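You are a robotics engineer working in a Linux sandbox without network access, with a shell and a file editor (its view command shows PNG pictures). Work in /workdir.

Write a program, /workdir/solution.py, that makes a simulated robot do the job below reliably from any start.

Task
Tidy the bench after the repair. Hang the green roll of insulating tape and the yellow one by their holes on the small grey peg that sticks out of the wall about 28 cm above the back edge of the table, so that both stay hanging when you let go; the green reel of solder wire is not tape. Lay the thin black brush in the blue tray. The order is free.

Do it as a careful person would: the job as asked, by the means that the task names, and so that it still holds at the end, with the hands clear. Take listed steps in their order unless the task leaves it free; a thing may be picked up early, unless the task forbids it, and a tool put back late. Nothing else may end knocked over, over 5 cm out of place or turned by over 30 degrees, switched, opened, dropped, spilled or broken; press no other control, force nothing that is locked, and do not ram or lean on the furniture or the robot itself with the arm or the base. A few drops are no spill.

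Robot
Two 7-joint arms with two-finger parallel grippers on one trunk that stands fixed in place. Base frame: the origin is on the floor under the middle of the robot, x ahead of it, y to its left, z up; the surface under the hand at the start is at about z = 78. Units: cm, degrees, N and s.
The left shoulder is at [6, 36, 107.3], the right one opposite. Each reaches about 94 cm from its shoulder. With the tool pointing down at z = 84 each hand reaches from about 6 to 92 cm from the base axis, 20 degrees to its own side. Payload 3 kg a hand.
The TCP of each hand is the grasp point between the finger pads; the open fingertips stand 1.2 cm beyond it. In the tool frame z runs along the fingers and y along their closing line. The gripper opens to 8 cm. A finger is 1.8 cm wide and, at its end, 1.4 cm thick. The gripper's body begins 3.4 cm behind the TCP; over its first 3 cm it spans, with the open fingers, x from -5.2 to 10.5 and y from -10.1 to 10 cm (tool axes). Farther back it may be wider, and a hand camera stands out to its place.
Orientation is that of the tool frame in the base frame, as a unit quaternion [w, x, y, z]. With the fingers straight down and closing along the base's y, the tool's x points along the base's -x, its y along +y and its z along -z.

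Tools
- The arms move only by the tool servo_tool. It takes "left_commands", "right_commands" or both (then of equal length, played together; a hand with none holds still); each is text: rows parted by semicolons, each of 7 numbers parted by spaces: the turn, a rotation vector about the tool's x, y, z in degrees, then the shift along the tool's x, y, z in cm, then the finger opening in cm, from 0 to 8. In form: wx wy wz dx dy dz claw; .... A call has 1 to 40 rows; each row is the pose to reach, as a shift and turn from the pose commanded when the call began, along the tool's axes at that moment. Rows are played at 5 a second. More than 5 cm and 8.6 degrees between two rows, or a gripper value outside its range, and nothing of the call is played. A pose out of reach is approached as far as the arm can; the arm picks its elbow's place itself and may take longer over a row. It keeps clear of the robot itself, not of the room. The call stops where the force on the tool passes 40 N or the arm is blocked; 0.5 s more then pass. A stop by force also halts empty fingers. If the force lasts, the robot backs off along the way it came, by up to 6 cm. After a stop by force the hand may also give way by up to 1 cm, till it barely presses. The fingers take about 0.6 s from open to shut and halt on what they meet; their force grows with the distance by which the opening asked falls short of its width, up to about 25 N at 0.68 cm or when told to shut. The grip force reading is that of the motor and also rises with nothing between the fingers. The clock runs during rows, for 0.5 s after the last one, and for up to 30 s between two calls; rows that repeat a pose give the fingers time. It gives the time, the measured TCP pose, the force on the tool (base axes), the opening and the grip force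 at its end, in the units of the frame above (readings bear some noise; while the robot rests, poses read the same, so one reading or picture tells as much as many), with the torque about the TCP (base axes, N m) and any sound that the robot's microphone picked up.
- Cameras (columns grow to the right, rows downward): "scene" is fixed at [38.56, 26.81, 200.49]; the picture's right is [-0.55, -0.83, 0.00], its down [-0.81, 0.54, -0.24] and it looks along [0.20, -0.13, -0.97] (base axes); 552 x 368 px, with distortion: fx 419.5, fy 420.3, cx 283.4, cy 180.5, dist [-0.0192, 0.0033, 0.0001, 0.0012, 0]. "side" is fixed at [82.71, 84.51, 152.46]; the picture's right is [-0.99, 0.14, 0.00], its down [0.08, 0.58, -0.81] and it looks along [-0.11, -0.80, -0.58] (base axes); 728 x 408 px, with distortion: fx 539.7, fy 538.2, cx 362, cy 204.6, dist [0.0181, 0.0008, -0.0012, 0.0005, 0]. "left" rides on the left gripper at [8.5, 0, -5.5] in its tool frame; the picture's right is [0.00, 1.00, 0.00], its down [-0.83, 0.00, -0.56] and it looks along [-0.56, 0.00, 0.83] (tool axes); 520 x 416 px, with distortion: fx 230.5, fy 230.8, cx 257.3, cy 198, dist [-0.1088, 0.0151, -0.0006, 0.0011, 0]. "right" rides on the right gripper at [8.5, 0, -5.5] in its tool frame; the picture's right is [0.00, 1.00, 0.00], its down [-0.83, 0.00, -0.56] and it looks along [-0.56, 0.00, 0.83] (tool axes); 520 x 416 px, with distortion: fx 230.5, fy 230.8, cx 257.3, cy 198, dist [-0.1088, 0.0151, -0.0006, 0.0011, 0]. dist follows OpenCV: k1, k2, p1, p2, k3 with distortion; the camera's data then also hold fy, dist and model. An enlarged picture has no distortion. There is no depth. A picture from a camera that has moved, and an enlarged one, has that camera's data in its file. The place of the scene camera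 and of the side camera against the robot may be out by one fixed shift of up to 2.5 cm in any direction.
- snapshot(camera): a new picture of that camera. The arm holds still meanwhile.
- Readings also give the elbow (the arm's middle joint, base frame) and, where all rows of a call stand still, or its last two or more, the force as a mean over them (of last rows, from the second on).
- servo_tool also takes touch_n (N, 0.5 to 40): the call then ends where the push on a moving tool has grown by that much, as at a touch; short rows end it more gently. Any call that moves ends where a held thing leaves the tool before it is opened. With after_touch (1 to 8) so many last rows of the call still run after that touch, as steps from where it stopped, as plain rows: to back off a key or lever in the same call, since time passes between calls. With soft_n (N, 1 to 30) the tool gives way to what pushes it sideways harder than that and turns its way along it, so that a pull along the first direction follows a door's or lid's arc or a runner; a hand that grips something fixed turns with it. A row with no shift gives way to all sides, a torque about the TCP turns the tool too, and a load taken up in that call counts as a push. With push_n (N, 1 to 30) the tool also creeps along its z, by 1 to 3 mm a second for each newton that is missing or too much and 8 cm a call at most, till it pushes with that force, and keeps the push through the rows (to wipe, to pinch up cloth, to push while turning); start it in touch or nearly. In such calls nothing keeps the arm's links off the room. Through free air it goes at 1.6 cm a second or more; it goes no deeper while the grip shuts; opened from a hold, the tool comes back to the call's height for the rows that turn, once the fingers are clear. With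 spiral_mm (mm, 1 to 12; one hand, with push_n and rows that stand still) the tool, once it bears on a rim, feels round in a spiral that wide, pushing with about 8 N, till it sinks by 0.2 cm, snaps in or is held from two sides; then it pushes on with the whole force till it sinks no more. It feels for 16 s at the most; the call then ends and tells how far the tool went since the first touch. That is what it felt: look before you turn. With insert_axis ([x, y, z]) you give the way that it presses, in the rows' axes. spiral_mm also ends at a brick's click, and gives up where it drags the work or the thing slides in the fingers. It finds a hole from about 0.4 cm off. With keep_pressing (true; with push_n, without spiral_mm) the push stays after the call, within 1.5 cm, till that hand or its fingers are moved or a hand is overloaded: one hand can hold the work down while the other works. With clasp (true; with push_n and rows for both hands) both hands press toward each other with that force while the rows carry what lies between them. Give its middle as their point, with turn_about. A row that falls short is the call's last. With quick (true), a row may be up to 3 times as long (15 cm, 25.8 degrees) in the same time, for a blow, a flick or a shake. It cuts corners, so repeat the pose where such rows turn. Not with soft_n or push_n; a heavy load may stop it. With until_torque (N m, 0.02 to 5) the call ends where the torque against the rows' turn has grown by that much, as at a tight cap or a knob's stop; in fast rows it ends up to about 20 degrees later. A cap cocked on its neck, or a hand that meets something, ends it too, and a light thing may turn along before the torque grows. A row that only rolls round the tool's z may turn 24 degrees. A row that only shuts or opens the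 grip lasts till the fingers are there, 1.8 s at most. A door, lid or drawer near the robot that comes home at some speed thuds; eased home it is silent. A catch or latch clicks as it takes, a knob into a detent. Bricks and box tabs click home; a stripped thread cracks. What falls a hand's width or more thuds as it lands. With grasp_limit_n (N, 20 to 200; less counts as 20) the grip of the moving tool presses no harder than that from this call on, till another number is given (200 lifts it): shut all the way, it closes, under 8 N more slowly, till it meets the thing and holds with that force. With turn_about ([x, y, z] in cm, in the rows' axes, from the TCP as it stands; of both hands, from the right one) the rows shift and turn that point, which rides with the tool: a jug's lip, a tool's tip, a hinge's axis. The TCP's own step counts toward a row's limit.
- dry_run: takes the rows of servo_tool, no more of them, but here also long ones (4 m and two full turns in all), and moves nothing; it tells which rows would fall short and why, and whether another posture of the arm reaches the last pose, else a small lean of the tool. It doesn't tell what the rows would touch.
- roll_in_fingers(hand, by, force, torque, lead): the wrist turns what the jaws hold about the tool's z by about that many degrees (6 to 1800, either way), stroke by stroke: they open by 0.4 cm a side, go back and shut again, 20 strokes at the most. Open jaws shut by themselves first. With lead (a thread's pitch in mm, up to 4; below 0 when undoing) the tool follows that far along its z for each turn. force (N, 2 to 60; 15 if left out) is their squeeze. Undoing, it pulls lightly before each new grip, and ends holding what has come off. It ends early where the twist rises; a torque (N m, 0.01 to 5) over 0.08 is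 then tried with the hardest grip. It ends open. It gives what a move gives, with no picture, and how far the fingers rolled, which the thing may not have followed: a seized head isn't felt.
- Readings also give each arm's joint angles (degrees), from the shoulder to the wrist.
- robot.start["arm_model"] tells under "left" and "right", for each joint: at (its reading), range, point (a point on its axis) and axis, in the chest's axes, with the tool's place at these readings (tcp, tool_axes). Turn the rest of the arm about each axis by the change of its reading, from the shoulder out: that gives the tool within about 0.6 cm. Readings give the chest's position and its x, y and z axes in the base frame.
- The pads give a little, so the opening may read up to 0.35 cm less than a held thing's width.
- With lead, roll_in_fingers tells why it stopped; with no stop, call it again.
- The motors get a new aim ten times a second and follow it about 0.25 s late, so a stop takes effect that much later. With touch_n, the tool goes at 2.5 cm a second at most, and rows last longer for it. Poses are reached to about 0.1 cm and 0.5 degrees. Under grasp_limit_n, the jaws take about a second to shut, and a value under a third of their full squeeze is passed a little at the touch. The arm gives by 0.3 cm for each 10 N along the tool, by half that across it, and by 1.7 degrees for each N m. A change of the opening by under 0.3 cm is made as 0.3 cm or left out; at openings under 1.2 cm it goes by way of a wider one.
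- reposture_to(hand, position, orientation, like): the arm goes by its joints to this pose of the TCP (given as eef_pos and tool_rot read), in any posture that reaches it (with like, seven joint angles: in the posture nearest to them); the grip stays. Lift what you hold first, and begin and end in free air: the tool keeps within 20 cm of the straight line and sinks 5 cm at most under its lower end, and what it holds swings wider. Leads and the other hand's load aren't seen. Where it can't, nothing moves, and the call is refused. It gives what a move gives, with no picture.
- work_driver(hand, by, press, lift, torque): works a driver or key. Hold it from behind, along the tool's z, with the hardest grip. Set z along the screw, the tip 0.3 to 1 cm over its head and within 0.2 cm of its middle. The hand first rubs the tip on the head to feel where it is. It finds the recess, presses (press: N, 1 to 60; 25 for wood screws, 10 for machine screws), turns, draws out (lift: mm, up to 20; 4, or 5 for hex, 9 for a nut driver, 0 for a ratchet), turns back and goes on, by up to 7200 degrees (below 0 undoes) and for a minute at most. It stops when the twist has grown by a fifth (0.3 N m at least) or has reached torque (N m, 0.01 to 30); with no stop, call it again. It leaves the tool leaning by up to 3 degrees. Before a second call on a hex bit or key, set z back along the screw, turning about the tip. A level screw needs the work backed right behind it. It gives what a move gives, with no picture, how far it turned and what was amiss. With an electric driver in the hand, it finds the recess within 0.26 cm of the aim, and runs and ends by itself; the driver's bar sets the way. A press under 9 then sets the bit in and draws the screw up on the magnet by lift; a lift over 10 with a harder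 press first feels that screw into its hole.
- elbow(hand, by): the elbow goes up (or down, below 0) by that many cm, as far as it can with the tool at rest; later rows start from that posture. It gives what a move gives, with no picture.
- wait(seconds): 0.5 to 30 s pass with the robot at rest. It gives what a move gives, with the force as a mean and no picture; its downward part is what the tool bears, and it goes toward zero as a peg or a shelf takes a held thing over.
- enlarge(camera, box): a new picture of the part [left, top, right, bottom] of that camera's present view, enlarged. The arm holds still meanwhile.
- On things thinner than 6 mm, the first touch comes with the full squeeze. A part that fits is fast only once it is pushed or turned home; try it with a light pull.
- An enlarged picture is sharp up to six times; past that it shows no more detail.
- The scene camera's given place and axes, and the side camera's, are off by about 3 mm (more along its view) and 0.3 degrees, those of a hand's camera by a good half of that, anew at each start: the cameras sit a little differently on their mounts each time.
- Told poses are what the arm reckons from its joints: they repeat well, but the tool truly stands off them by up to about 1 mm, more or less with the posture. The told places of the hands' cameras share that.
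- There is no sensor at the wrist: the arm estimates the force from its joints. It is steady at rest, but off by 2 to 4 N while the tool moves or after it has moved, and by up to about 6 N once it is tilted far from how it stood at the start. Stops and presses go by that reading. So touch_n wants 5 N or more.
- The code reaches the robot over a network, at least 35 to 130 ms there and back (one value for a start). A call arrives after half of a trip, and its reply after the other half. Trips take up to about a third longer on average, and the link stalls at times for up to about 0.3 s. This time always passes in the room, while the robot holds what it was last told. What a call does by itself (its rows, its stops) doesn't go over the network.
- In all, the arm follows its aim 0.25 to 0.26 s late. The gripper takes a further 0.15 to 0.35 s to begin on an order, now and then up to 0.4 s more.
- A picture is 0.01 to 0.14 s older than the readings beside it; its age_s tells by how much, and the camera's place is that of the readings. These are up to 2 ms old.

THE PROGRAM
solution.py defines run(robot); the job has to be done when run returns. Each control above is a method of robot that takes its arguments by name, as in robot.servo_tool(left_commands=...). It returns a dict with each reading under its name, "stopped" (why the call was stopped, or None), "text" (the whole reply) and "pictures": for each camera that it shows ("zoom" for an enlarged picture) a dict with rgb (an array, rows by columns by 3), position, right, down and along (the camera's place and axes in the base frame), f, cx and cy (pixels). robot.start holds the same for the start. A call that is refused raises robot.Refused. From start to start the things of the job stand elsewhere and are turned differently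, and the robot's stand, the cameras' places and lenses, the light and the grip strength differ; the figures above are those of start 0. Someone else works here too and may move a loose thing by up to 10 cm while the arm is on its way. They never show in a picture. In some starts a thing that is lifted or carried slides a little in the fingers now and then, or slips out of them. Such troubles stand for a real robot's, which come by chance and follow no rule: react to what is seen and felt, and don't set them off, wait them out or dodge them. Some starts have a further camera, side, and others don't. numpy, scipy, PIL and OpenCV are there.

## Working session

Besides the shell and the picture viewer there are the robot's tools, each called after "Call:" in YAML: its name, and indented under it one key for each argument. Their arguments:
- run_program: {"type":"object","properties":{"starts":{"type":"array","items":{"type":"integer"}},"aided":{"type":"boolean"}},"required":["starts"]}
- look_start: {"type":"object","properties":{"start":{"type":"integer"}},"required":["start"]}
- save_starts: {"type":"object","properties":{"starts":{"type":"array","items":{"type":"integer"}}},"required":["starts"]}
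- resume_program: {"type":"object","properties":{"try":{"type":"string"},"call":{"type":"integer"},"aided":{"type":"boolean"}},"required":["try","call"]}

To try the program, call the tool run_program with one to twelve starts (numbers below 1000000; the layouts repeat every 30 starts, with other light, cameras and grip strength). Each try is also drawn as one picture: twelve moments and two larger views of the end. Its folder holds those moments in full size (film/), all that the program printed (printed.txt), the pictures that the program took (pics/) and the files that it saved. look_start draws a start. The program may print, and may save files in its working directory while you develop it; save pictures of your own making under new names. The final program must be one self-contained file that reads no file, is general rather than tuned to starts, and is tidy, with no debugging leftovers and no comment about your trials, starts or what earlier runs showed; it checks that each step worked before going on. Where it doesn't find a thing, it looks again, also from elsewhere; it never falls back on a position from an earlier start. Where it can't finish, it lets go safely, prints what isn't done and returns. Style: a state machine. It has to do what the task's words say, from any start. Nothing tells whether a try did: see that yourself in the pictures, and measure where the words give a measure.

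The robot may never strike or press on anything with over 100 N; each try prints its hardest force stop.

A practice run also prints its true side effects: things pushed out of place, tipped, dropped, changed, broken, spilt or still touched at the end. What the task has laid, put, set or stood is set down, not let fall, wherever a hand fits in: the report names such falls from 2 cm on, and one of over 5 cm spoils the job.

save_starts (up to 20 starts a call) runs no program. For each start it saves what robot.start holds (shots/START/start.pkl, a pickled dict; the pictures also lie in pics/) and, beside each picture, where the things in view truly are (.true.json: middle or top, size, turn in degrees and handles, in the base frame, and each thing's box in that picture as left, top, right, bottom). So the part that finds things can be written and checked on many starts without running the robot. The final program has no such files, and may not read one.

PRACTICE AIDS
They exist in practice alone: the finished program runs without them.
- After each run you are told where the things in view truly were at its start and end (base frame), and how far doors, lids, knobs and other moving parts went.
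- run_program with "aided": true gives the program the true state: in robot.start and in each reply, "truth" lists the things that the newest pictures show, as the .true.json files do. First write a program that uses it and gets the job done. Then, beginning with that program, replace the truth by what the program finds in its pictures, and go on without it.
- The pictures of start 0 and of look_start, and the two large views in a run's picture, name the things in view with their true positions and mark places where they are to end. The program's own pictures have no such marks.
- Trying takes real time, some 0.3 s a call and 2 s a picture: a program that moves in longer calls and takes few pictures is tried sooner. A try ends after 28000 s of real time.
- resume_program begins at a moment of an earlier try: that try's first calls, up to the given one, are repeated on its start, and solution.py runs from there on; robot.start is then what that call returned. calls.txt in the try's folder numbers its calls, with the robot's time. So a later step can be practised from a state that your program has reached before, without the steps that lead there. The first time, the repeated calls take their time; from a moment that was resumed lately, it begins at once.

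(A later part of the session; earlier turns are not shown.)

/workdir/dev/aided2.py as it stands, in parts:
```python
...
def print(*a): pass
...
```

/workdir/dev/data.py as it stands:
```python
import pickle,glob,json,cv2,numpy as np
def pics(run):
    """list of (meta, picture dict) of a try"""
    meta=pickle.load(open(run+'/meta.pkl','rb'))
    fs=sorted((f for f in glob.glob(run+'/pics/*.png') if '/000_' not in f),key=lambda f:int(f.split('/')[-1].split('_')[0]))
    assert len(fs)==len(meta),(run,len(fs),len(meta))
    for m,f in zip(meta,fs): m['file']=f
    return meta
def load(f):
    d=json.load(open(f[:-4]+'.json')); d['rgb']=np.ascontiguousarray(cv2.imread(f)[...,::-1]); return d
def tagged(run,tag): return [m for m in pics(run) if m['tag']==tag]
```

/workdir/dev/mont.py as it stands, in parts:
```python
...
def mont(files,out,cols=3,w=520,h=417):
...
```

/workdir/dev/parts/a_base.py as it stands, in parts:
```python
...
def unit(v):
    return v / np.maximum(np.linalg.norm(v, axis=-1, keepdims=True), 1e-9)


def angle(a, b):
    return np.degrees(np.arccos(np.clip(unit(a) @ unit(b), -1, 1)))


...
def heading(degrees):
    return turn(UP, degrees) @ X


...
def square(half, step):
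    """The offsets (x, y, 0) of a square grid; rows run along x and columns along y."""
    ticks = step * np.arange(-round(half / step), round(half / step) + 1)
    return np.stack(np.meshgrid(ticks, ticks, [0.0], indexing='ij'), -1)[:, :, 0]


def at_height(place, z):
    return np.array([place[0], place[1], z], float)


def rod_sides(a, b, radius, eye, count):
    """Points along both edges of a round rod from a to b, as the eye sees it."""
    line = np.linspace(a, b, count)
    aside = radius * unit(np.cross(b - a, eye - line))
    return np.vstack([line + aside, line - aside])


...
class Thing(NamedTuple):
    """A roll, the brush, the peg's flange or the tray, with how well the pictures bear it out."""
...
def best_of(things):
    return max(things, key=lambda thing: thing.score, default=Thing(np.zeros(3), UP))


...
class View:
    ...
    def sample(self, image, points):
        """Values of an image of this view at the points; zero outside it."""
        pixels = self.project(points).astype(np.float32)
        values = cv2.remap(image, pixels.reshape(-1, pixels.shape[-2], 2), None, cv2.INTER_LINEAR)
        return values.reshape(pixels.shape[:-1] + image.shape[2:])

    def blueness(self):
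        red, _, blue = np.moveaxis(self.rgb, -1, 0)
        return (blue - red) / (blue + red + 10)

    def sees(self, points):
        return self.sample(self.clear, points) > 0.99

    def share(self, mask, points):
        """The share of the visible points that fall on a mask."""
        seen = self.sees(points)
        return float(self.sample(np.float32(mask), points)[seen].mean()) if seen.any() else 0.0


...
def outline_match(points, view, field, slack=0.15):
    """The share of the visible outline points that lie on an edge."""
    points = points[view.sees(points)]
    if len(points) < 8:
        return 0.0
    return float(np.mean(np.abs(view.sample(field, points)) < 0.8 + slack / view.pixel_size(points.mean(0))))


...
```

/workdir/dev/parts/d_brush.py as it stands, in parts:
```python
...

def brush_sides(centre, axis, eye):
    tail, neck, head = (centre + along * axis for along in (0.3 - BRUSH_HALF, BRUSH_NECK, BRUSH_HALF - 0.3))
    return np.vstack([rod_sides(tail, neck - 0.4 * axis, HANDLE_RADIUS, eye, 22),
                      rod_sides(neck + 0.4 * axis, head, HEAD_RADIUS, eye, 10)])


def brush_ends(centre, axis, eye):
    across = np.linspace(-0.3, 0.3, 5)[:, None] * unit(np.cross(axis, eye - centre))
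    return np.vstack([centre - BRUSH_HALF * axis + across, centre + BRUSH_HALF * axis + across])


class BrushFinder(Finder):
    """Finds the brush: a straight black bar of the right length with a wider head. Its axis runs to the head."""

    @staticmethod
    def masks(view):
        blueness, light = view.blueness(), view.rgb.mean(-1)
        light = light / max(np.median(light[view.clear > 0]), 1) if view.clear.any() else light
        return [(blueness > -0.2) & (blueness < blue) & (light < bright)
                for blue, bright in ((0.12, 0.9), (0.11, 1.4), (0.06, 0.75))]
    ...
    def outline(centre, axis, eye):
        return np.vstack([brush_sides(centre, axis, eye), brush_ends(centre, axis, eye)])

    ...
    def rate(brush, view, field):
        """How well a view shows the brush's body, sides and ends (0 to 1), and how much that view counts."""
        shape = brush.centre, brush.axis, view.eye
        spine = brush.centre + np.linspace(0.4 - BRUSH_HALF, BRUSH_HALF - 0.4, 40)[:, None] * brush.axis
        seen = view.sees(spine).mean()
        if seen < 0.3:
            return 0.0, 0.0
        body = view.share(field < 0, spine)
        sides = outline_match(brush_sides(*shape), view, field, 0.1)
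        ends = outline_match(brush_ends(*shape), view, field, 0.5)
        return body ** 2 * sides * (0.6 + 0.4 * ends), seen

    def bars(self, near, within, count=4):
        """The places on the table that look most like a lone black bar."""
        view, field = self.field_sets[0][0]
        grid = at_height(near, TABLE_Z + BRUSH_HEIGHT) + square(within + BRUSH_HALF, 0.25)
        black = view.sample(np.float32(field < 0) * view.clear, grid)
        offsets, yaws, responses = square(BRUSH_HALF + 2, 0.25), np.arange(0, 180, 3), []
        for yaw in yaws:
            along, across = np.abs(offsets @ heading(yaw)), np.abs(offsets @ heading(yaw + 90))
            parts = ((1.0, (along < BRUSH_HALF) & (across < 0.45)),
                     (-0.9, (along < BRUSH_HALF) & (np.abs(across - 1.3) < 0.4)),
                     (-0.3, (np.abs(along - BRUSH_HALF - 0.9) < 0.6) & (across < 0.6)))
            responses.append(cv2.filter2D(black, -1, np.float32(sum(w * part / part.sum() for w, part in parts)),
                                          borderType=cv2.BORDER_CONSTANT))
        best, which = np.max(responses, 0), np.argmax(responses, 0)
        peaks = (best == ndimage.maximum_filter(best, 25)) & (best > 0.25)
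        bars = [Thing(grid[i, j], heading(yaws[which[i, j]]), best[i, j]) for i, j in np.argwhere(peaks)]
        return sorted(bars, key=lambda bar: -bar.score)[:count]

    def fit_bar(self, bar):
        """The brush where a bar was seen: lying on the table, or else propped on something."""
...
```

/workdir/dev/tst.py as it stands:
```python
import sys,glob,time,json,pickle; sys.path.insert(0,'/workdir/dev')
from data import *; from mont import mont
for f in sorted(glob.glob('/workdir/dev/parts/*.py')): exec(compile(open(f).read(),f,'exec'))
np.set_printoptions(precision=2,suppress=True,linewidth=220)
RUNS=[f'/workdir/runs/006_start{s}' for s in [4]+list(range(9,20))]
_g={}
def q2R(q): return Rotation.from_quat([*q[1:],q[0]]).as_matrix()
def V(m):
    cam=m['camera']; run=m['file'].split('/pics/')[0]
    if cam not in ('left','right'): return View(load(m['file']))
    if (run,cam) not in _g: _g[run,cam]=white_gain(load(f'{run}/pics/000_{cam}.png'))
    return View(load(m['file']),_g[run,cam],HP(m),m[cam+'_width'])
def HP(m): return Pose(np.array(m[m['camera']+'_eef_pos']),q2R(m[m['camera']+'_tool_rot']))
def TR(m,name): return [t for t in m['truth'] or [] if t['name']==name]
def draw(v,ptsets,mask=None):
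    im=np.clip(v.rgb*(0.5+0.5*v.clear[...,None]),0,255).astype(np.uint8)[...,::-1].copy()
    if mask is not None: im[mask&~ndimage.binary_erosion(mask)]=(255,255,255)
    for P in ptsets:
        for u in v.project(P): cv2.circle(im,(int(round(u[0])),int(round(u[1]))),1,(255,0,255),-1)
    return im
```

View /workdir/view/m.png

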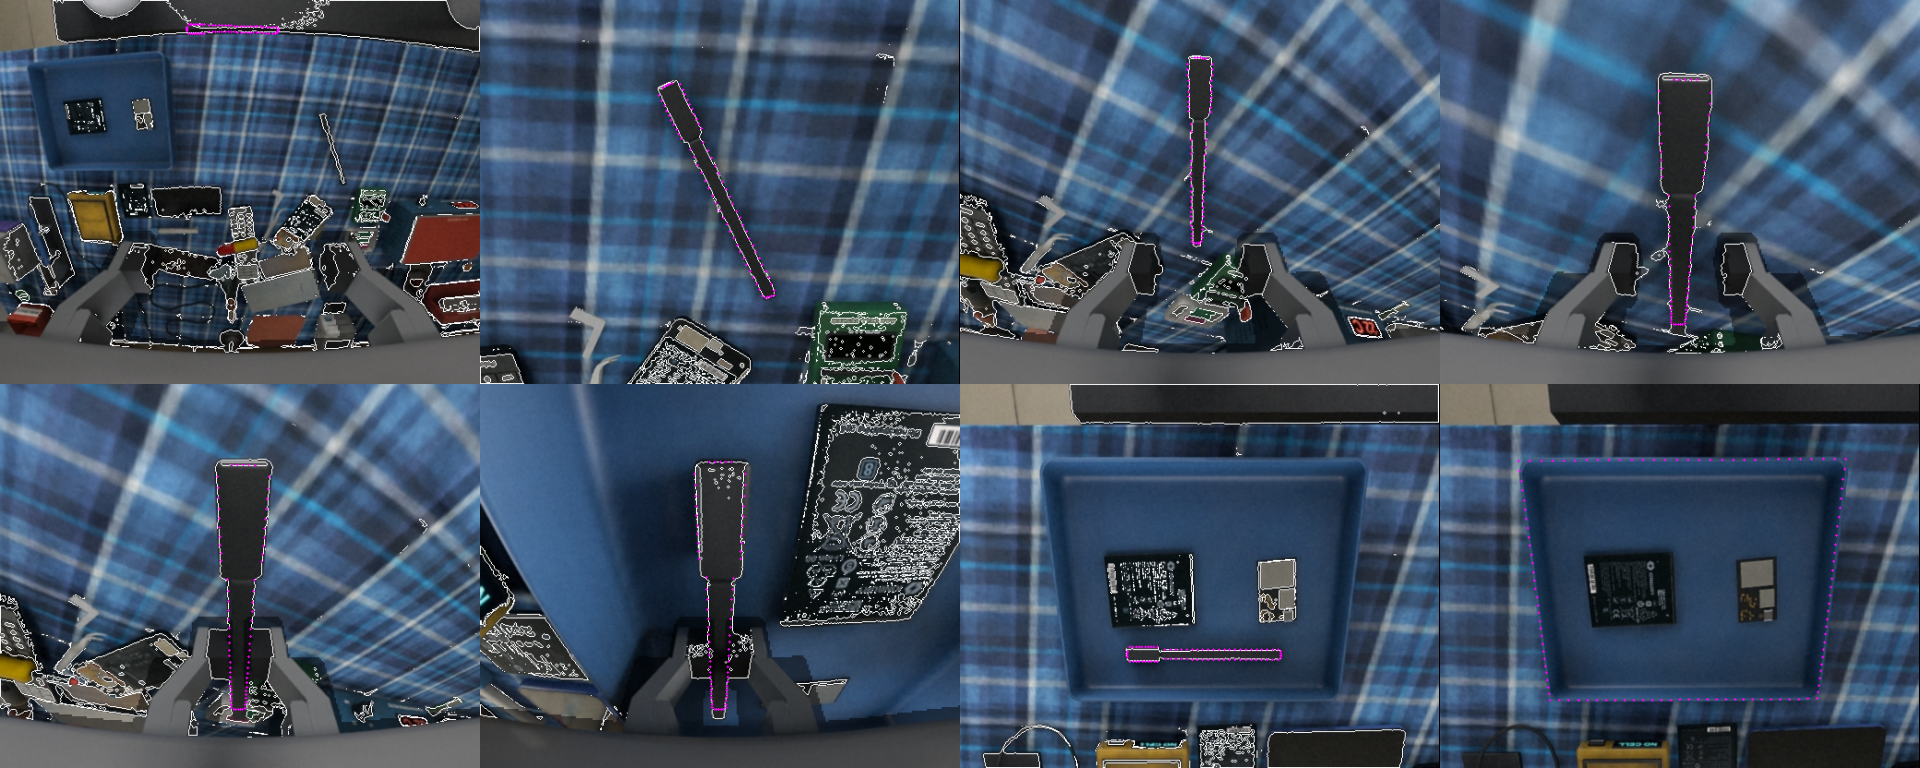

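```bash
cd /workdir && python3 - <<'E'
p='/workdir/dev/parts/d_brush.py'; s=open(p).read()
a=s.index('def brush_sides'); b=s.index('class BrushFinder')
s=s[:a]+'''def brush_parts(centre, axis, eye):
    """The outline of the brush's handle, of its head, and of its two ends."""
    tail, neck, nose = (centre + along * axis for along in (-BRUSH_HALF, BRUSH_NECK, BRUSH_HALF))
    across = np.linspace(-0.3, 0.3, 5)[:, None] * unit(np.cross(axis, eye - centre))
    return (rod_sides(tail + 0.3 * axis, neck - 0.4 * axis, HANDLE_RADIUS, eye, 22),
            rod_sides(neck + 0.4 * axis, nose - 0.3 * axis, HEAD_RADIUS, eye, 10),
            np.vstack([tail + across, nose + across]))


'''+s[b:]
s=s.replace('return np.vstack([brush_sides(centre, axis, eye), brush_ends(centre, axis, eye)])','return np.vstack(brush_parts(centre, axis, eye))')
a=s.index('        shape = brush.centre, brush.axis, view.eye'); b=s.index('    def bars')
s=s[:a]+'''        spine = brush.centre + np.linspace(0.4 - BRUSH_HALF, BRUSH_HALF - 0.4, 40)[:, None] * brush.axis
        seen = view.sees(spine).mean()
        if seen < 0.3:
            return 0.0, 0.0
        handle, head, ends = (outline_match(part, view, field, slack) for part, slack in
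                              zip(brush_parts(brush.centre, brush.axis, view.eye), (0.1, 0.1, 0.5)))
        flanks = np.split(rod_sides(spine[0], spine[-1], 1.3, view.eye, 20), 2)
        apart = min(view.share((view.blueness() > 0.1) & (field > 0), flank) for flank in flanks)
        shape = (0.5 * handle + 0.25 * head + 0.25 * ends) ** 1.5
        return view.share(field < 0, spine) ** 2 * shape * min(0.6 + apart, 1.0), seen

'''+s[b:]
s=s.replace("How well a view shows the brush's body, sides and ends (0 to 1), and how much that view counts.","How well a view shows the brush against a blue ground (0 to 1), and how much that view counts.")
open(p,'w').write(s)
E
cat > dev/parts/e_cloud.py <<'E'


# ---------------------------------------------------------------- what stands round a thing

def survey(views, near, half=14.0, step=0.2):
    """Points on the surfaces round a place, found where views from different spots look alike."""
    def patches(view, points):
        shade = view.sample(view.rgb.mean(-1), points)
        shade = shade - cv2.GaussianBlur(shade, (0, 0), 2.5)
        return shade, cv2.GaussianBlur(shade * shade, (0, 0), 1.6) + 0.6

    first, heights = views[0], TABLE_Z + np.arange(-0.7, 14, 0.35)
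    table = at_height(near, TABLE_Z) + square(half, step)
    layers = [first.eye + (table - first.eye) * (z - first.eye[2]) / (TABLE_Z - first.eye[2]) for z in heights]
    shade, power = patches(first, table)
    likeness = []
    for layer in layers:
        marks = []
        for view in views[1:]:
            other, other_power = patches(view, layer)
            mark = cv2.GaussianBlur(shade * other, (0, 0), 1.6) / np.sqrt(power * other_power)
            marks.append(np.where(view.sees(layer), mark, 0.4))
        likeness.append(np.sort(marks, 0)[1:].mean(0))
    likeness = np.array(likeness)
    level = ndimage.gaussian_filter(likeness, (0.5, 1, 1)).argmax(0)
    best = np.take_along_axis(likeness, level[None], 0)[0]
    rival = np.where(np.abs(np.arange(len(heights))[:, None, None] - level) > 5, likeness, -1).max(0)
    steady = np.abs(level - ndimage.median_filter(level, 7)) <= 1
    sure = first.sees(table) & steady & (best > 0.6) & (best > rival + 0.12)
    return np.take_along_axis(np.array(layers), level[None, ..., None], 0)[0][sure]
E
cat > /tmp/a.py <<'E'
exec(open('/workdir/dev/tst.py').read())
ims=[]
for run in RUNS:
    M=pics(run); G=lambda t:[m for m in M if m['tag']==t][0]; o=[]; t0=time.time()
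    for tag,within in (('front',45),('brush',6),('bhover',6),('blow',0),('blifted',0),('bdown',0),('traydone',12)):
        m=G(tag); v=V(m); t=TR(m,'anti-static brush')[0]; F=BrushFinder([v]); T=Thing(np.array(t['centre']),heading(t['yaw']))
        if within:
            bars=F.bars(T.centre if within<40 else [38,-10],within); fits=[F.fit_bar(b) for b in bars]; r=best_of(fits)
            x=f'(fp{max([0]+[f.score for f in fits if np.linalg.norm(f.centre-T.centre)>3]):.2f})'
        else: r=F.fit(T,hold_z=10,hold_axis=100); x=''
        o.append(f'{r.score:.2f} {np.linalg.norm((r.centre-T.centre)[:2]):.1f}/{angle(r.axis,T.axis):.0f} {x}')
    print(run[-7:],' | '.join(o),f'{time.time()-t0:.0f}s')
def showcloud(C,c,v,half=14):
    g=at_height(c,78)+square(half,.07); im=v.sample(v.rgb,g).clip(0,255).astype(np.uint8)[...,::-1].copy(); o=(im*.35).astype(np.uint8)
    cm=cv2.applyColorMap(np.arange(256,dtype=np.uint8)[None],cv2.COLORMAP_TURBO)[0]
    for p in C[np.argsort(C[:,2])]:
        i,j=((p[:2]-g[0,0,:2])/.07).round().astype(int); cv2.rectangle(o,(j-1,i-1),(j+1,i+1),cm[int(np.clip((p[2]-77.3)/9*255,0,255))].tolist(),-1)
    return [im,o]
for run,k in ((RUNS[0],0),(RUNS[4],0),(RUNS[4],-1),(RUNS[5],-1),(RUNS[-1],0),(RUNS[1],0)):
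    M=pics(run); ms=[[m for m in M if m['tag']==f'st{i}'][k] for i in range(5)]; vs=[V(m) for m in ms]; c=np.array(ms[0]['left_eef_pos'])
    t=time.time(); C=survey(vs,c); print(len(C),time.time()-t); ims+=showcloud(C,c,vs[0])
mont(ims,'/workdir/view/m.png',4,401,401)
E
time python3 /tmp/a.py
```

```text
_start4 0.98 0.3/0 (fp0.32) | 1.00 0.2/0 (fp0.14) | 1.00 0.1/0 (fp0.13) | 0.98 0.0/0  | 1.00 0.1/0  | 0.94 0.1/0  | 1.00 0.2/1 (fp0.23) 3s
_start9 0.98 0.1/0 (fp0.48) | 1.00 0.2/0 (fp0.00) | 1.00 0.3/0 (fp0.16) | 0.91 0.3/0  | 0.66 0.2/0  | 0.85 0.2/0  | 1.00 0.3/0 (fp0.28) 2s
start10 0.65 0.4/1 (fp0.56) | 0.97 0.0/0 (fp0.00) | 0.98 0.2/0 (fp0.13) | 0.97 0.1/0  | 0.50 0.2/0  | 0.94 0.1/0  | 1.00 0.1/0 (fp0.24) 2s
start11 0.98 0.3/0 (fp0.50) | 0.97 0.1/0 (fp0.00) | 0.97 0.1/0 (fp0.00) | 0.98 0.1/0  | 1.00 0.1/0  | 0.94 0.2/0  | 1.00 0.1/0 (fp0.27) 2s
start12 0.83 0.1/0 (fp0.36) | 1.00 0.1/0 (fp0.20) | 1.00 0.3/0 (fp0.37) | 0.98 0.2/0  | 0.81 0.2/1  | 0.94 0.3/0  | 1.00 0.1/0 (fp0.25) 3s
start13 0.98 0.4/0 (fp0.49) | 0.98 0.2/0 (fp0.33) | 0.98 0.2/0 (fp0.12) | 0.96 0.1/1  | 0.96 0.2/1  | 1.00 0.1/0  | 1.00 0.2/0 (fp0.36) 3s
start14 1.00 0.4/0 (fp0.46) | 0.98 0.2/0 (fp0.15) | 1.00 0.2/0 (fp0.05) | 0.96 0.2/0  | 0.92 0.2/0  | 0.84 0.3/0  | 1.00 0.3/0 (fp0.30) 2s
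start15 0.91 0.2/0 (fp0.43) | 0.98 0.1/0 (fp0.00) | 0.98 0.1/0 (fp0.35) | 0.98 0.1/0  | 0.95 0.1/0  | 0.92 0.2/0  | 1.00 0.0/0 (fp0.31) 2s
start16 1.00 0.2/1 (fp0.48) | 0.97 0.3/0 (fp0.02) | 1.00 0.2/0 (fp0.00) | 0.91 0.3/0  | 0.87 0.3/1  | 1.00 0.3/1  | 1.00 0.2/0 (fp0.29) 3s
start17 1.00 0.1/0 (fp0.42) | 0.95 0.1/0 (fp0.00) | 0.98 0.2/0 (fp0.00) | 0.93 0.2/0  | 0.96 0.2/0  | 0.94 0.1/1  | 1.00 0.2/1 (fp0.25) 2s
start18 1.00 0.1/0 (fp0.46) | 0.97 0.1/0 (fp0.00) | 1.00 0.2/0 (fp0.00) | 0.95 0.2/0  | 1.00 0.2/0  | 0.94 0.1/1  | 1.00 0.2/0 (fp0.24) 2s
start19 0.65 0.5/1 (fp0.52) | 1.00 0.1/1 (fp0.20) | 0.98 0.1/1 (fp0.17) | 0.97 0.2/1  | 0.90 0.2/0  | 0.93 0.2/0  | 0.94 0.2/0 (fp0.38) 2s
16276 1.2075026035308838
16417 1.1384108066558838
15168 1.0831117630004883
15914 1.0816528797149658
16227 1.0808424949645996
16219 1.2058656215667725
real	0m40.828s
user	0m40.305s
sys	0m1.260s
```

View /workdir/view/m.png

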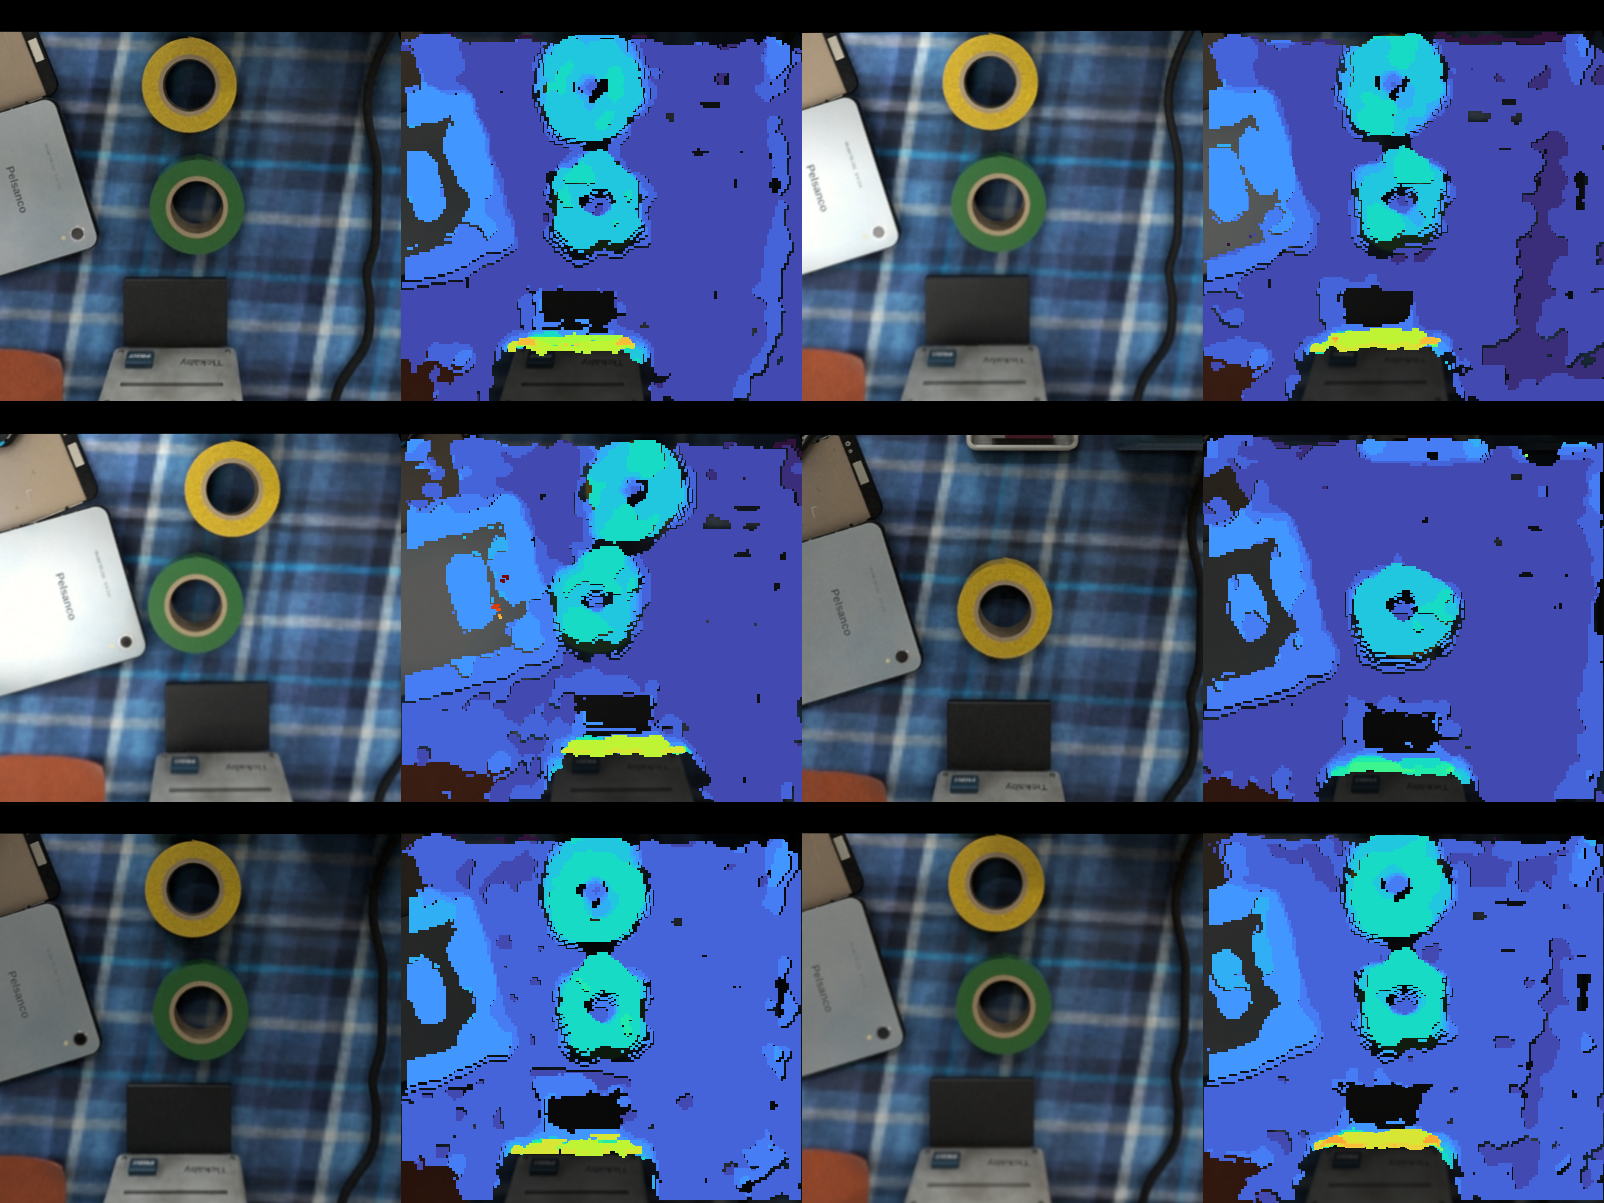

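```bash
cd /workdir && cat > dev/parts/e_cloud.py <<'E'


# ---------------------------------------------------------------- what stands round a thing

def survey(views, near, half=21.0, step=0.2):
    """Points on the surfaces round a place, found where views from different spots look alike."""
    def texture(view, points):
        shade = view.sample(view.rgb.mean(-1), points)
        shade = np.tanh((shade - cv2.GaussianBlur(shade, (0, 0), 1.5)) / 3)
        return shade, cv2.GaussianBlur(shade * shade, (0, 0), 1.8) + 0.03

    first, heights = views[0], TABLE_Z + np.arange(-1.0, 15, 0.33)
    table = at_height(near, TABLE_Z) + square(half, step)
    drift = (table - first.eye) / (TABLE_Z - first.eye[2])
    shade, power = texture(first, table)
    likeness = []
    for z in heights:
        layer, marks = table + drift * (z - TABLE_Z), []
        for view in views[1:]:
            other, other_power = texture(view, layer)
            mark = cv2.GaussianBlur(shade * other, (0, 0), 1.8) / np.sqrt(power * other_power)
            marks.append(np.where(view.sees(layer), mark, 0.3))
        likeness.append(np.sort(marks, 0)[1:].mean(0))
    likeness = ndimage.gaussian_filter(np.array(likeness), (0.6, 0.7, 0.7))
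    level = likeness[1:-1].argmax(0) + 1
    below, best, above = (np.take_along_axis(likeness, level[None] + k, 0)[0] for k in (-1, 0, 1))
    rival = np.where(np.abs(np.arange(len(heights))[:, None, None] - level) > 5, likeness, -1).max(0)
    z = heights[level] + 0.33 * np.clip((above - below) / np.maximum(4 * best - 2 * (above + below), 1e-3), -0.5, 0.5)
    sure = first.sees(table) & (best > 0.45) & (best > rival + 0.12) & (np.abs(z - ndimage.median_filter(z, 7)) < 0.5)
    points = (table + drift * (z - TABLE_Z)[..., None])[sure]
    low = points[points[:, 2] < TABLE_Z + 0.6, 2]
    return points + UP * (TABLE_Z - np.median(low)) if len(low) > 500 else points
E
cat >> dev/tst.py <<'E'
def showcloud(C,c,v,half=20,res=.08):
    g=at_height(c,78)+square(half,res); im=v.sample(v.rgb,g).clip(0,255).astype(np.uint8)[...,::-1].copy(); o=(im*.35).astype(np.uint8)
    cm=cv2.applyColorMap(np.arange(256,dtype=np.uint8)[None],cv2.COLORMAP_TURBO)[0]
    for p in C[np.argsort(C[:,2])]:
        i,j=((p[:2]-g[0,0,:2])/res).round().astype(int); cv2.rectangle(o,(j-1,i-1),(j+1,i+1),cm[int(np.clip(np.sqrt(max(p[2]-77.9,0)/10)*255,0,255))].tolist(),-1)
    return [im,o]
E
cat > /tmp/a.py <<'E'
exec(open('/workdir/dev/tst.py').read())
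ims=[]
for run,k in ((RUNS[0],0),(RUNS[4],-1),(RUNS[5],-1),(RUNS[-1],0)):
    M=pics(run); ms=[[m for m in M if m['tag']==f'st{i}_full'][k] for i in range(5)]; vs=[V(m) for m in ms]; c=np.array(ms[0]['left_eef_pos'])
    t=time.time(); C=survey(vs,c); print(len(C),time.time()-t); ims+=showcloud(C,c,vs[0])
mont(ims,'/workdir/view/m.png',4,501,501)
E
time python3 /tmp/a.py
```

```text
27906 2.3324942588806152
27432 2.157560348510742
27786 2.0345380306243896
25487 2.091010332107544
real	0m12.109s
user	0m12.001s
sys	0m0.295s
```

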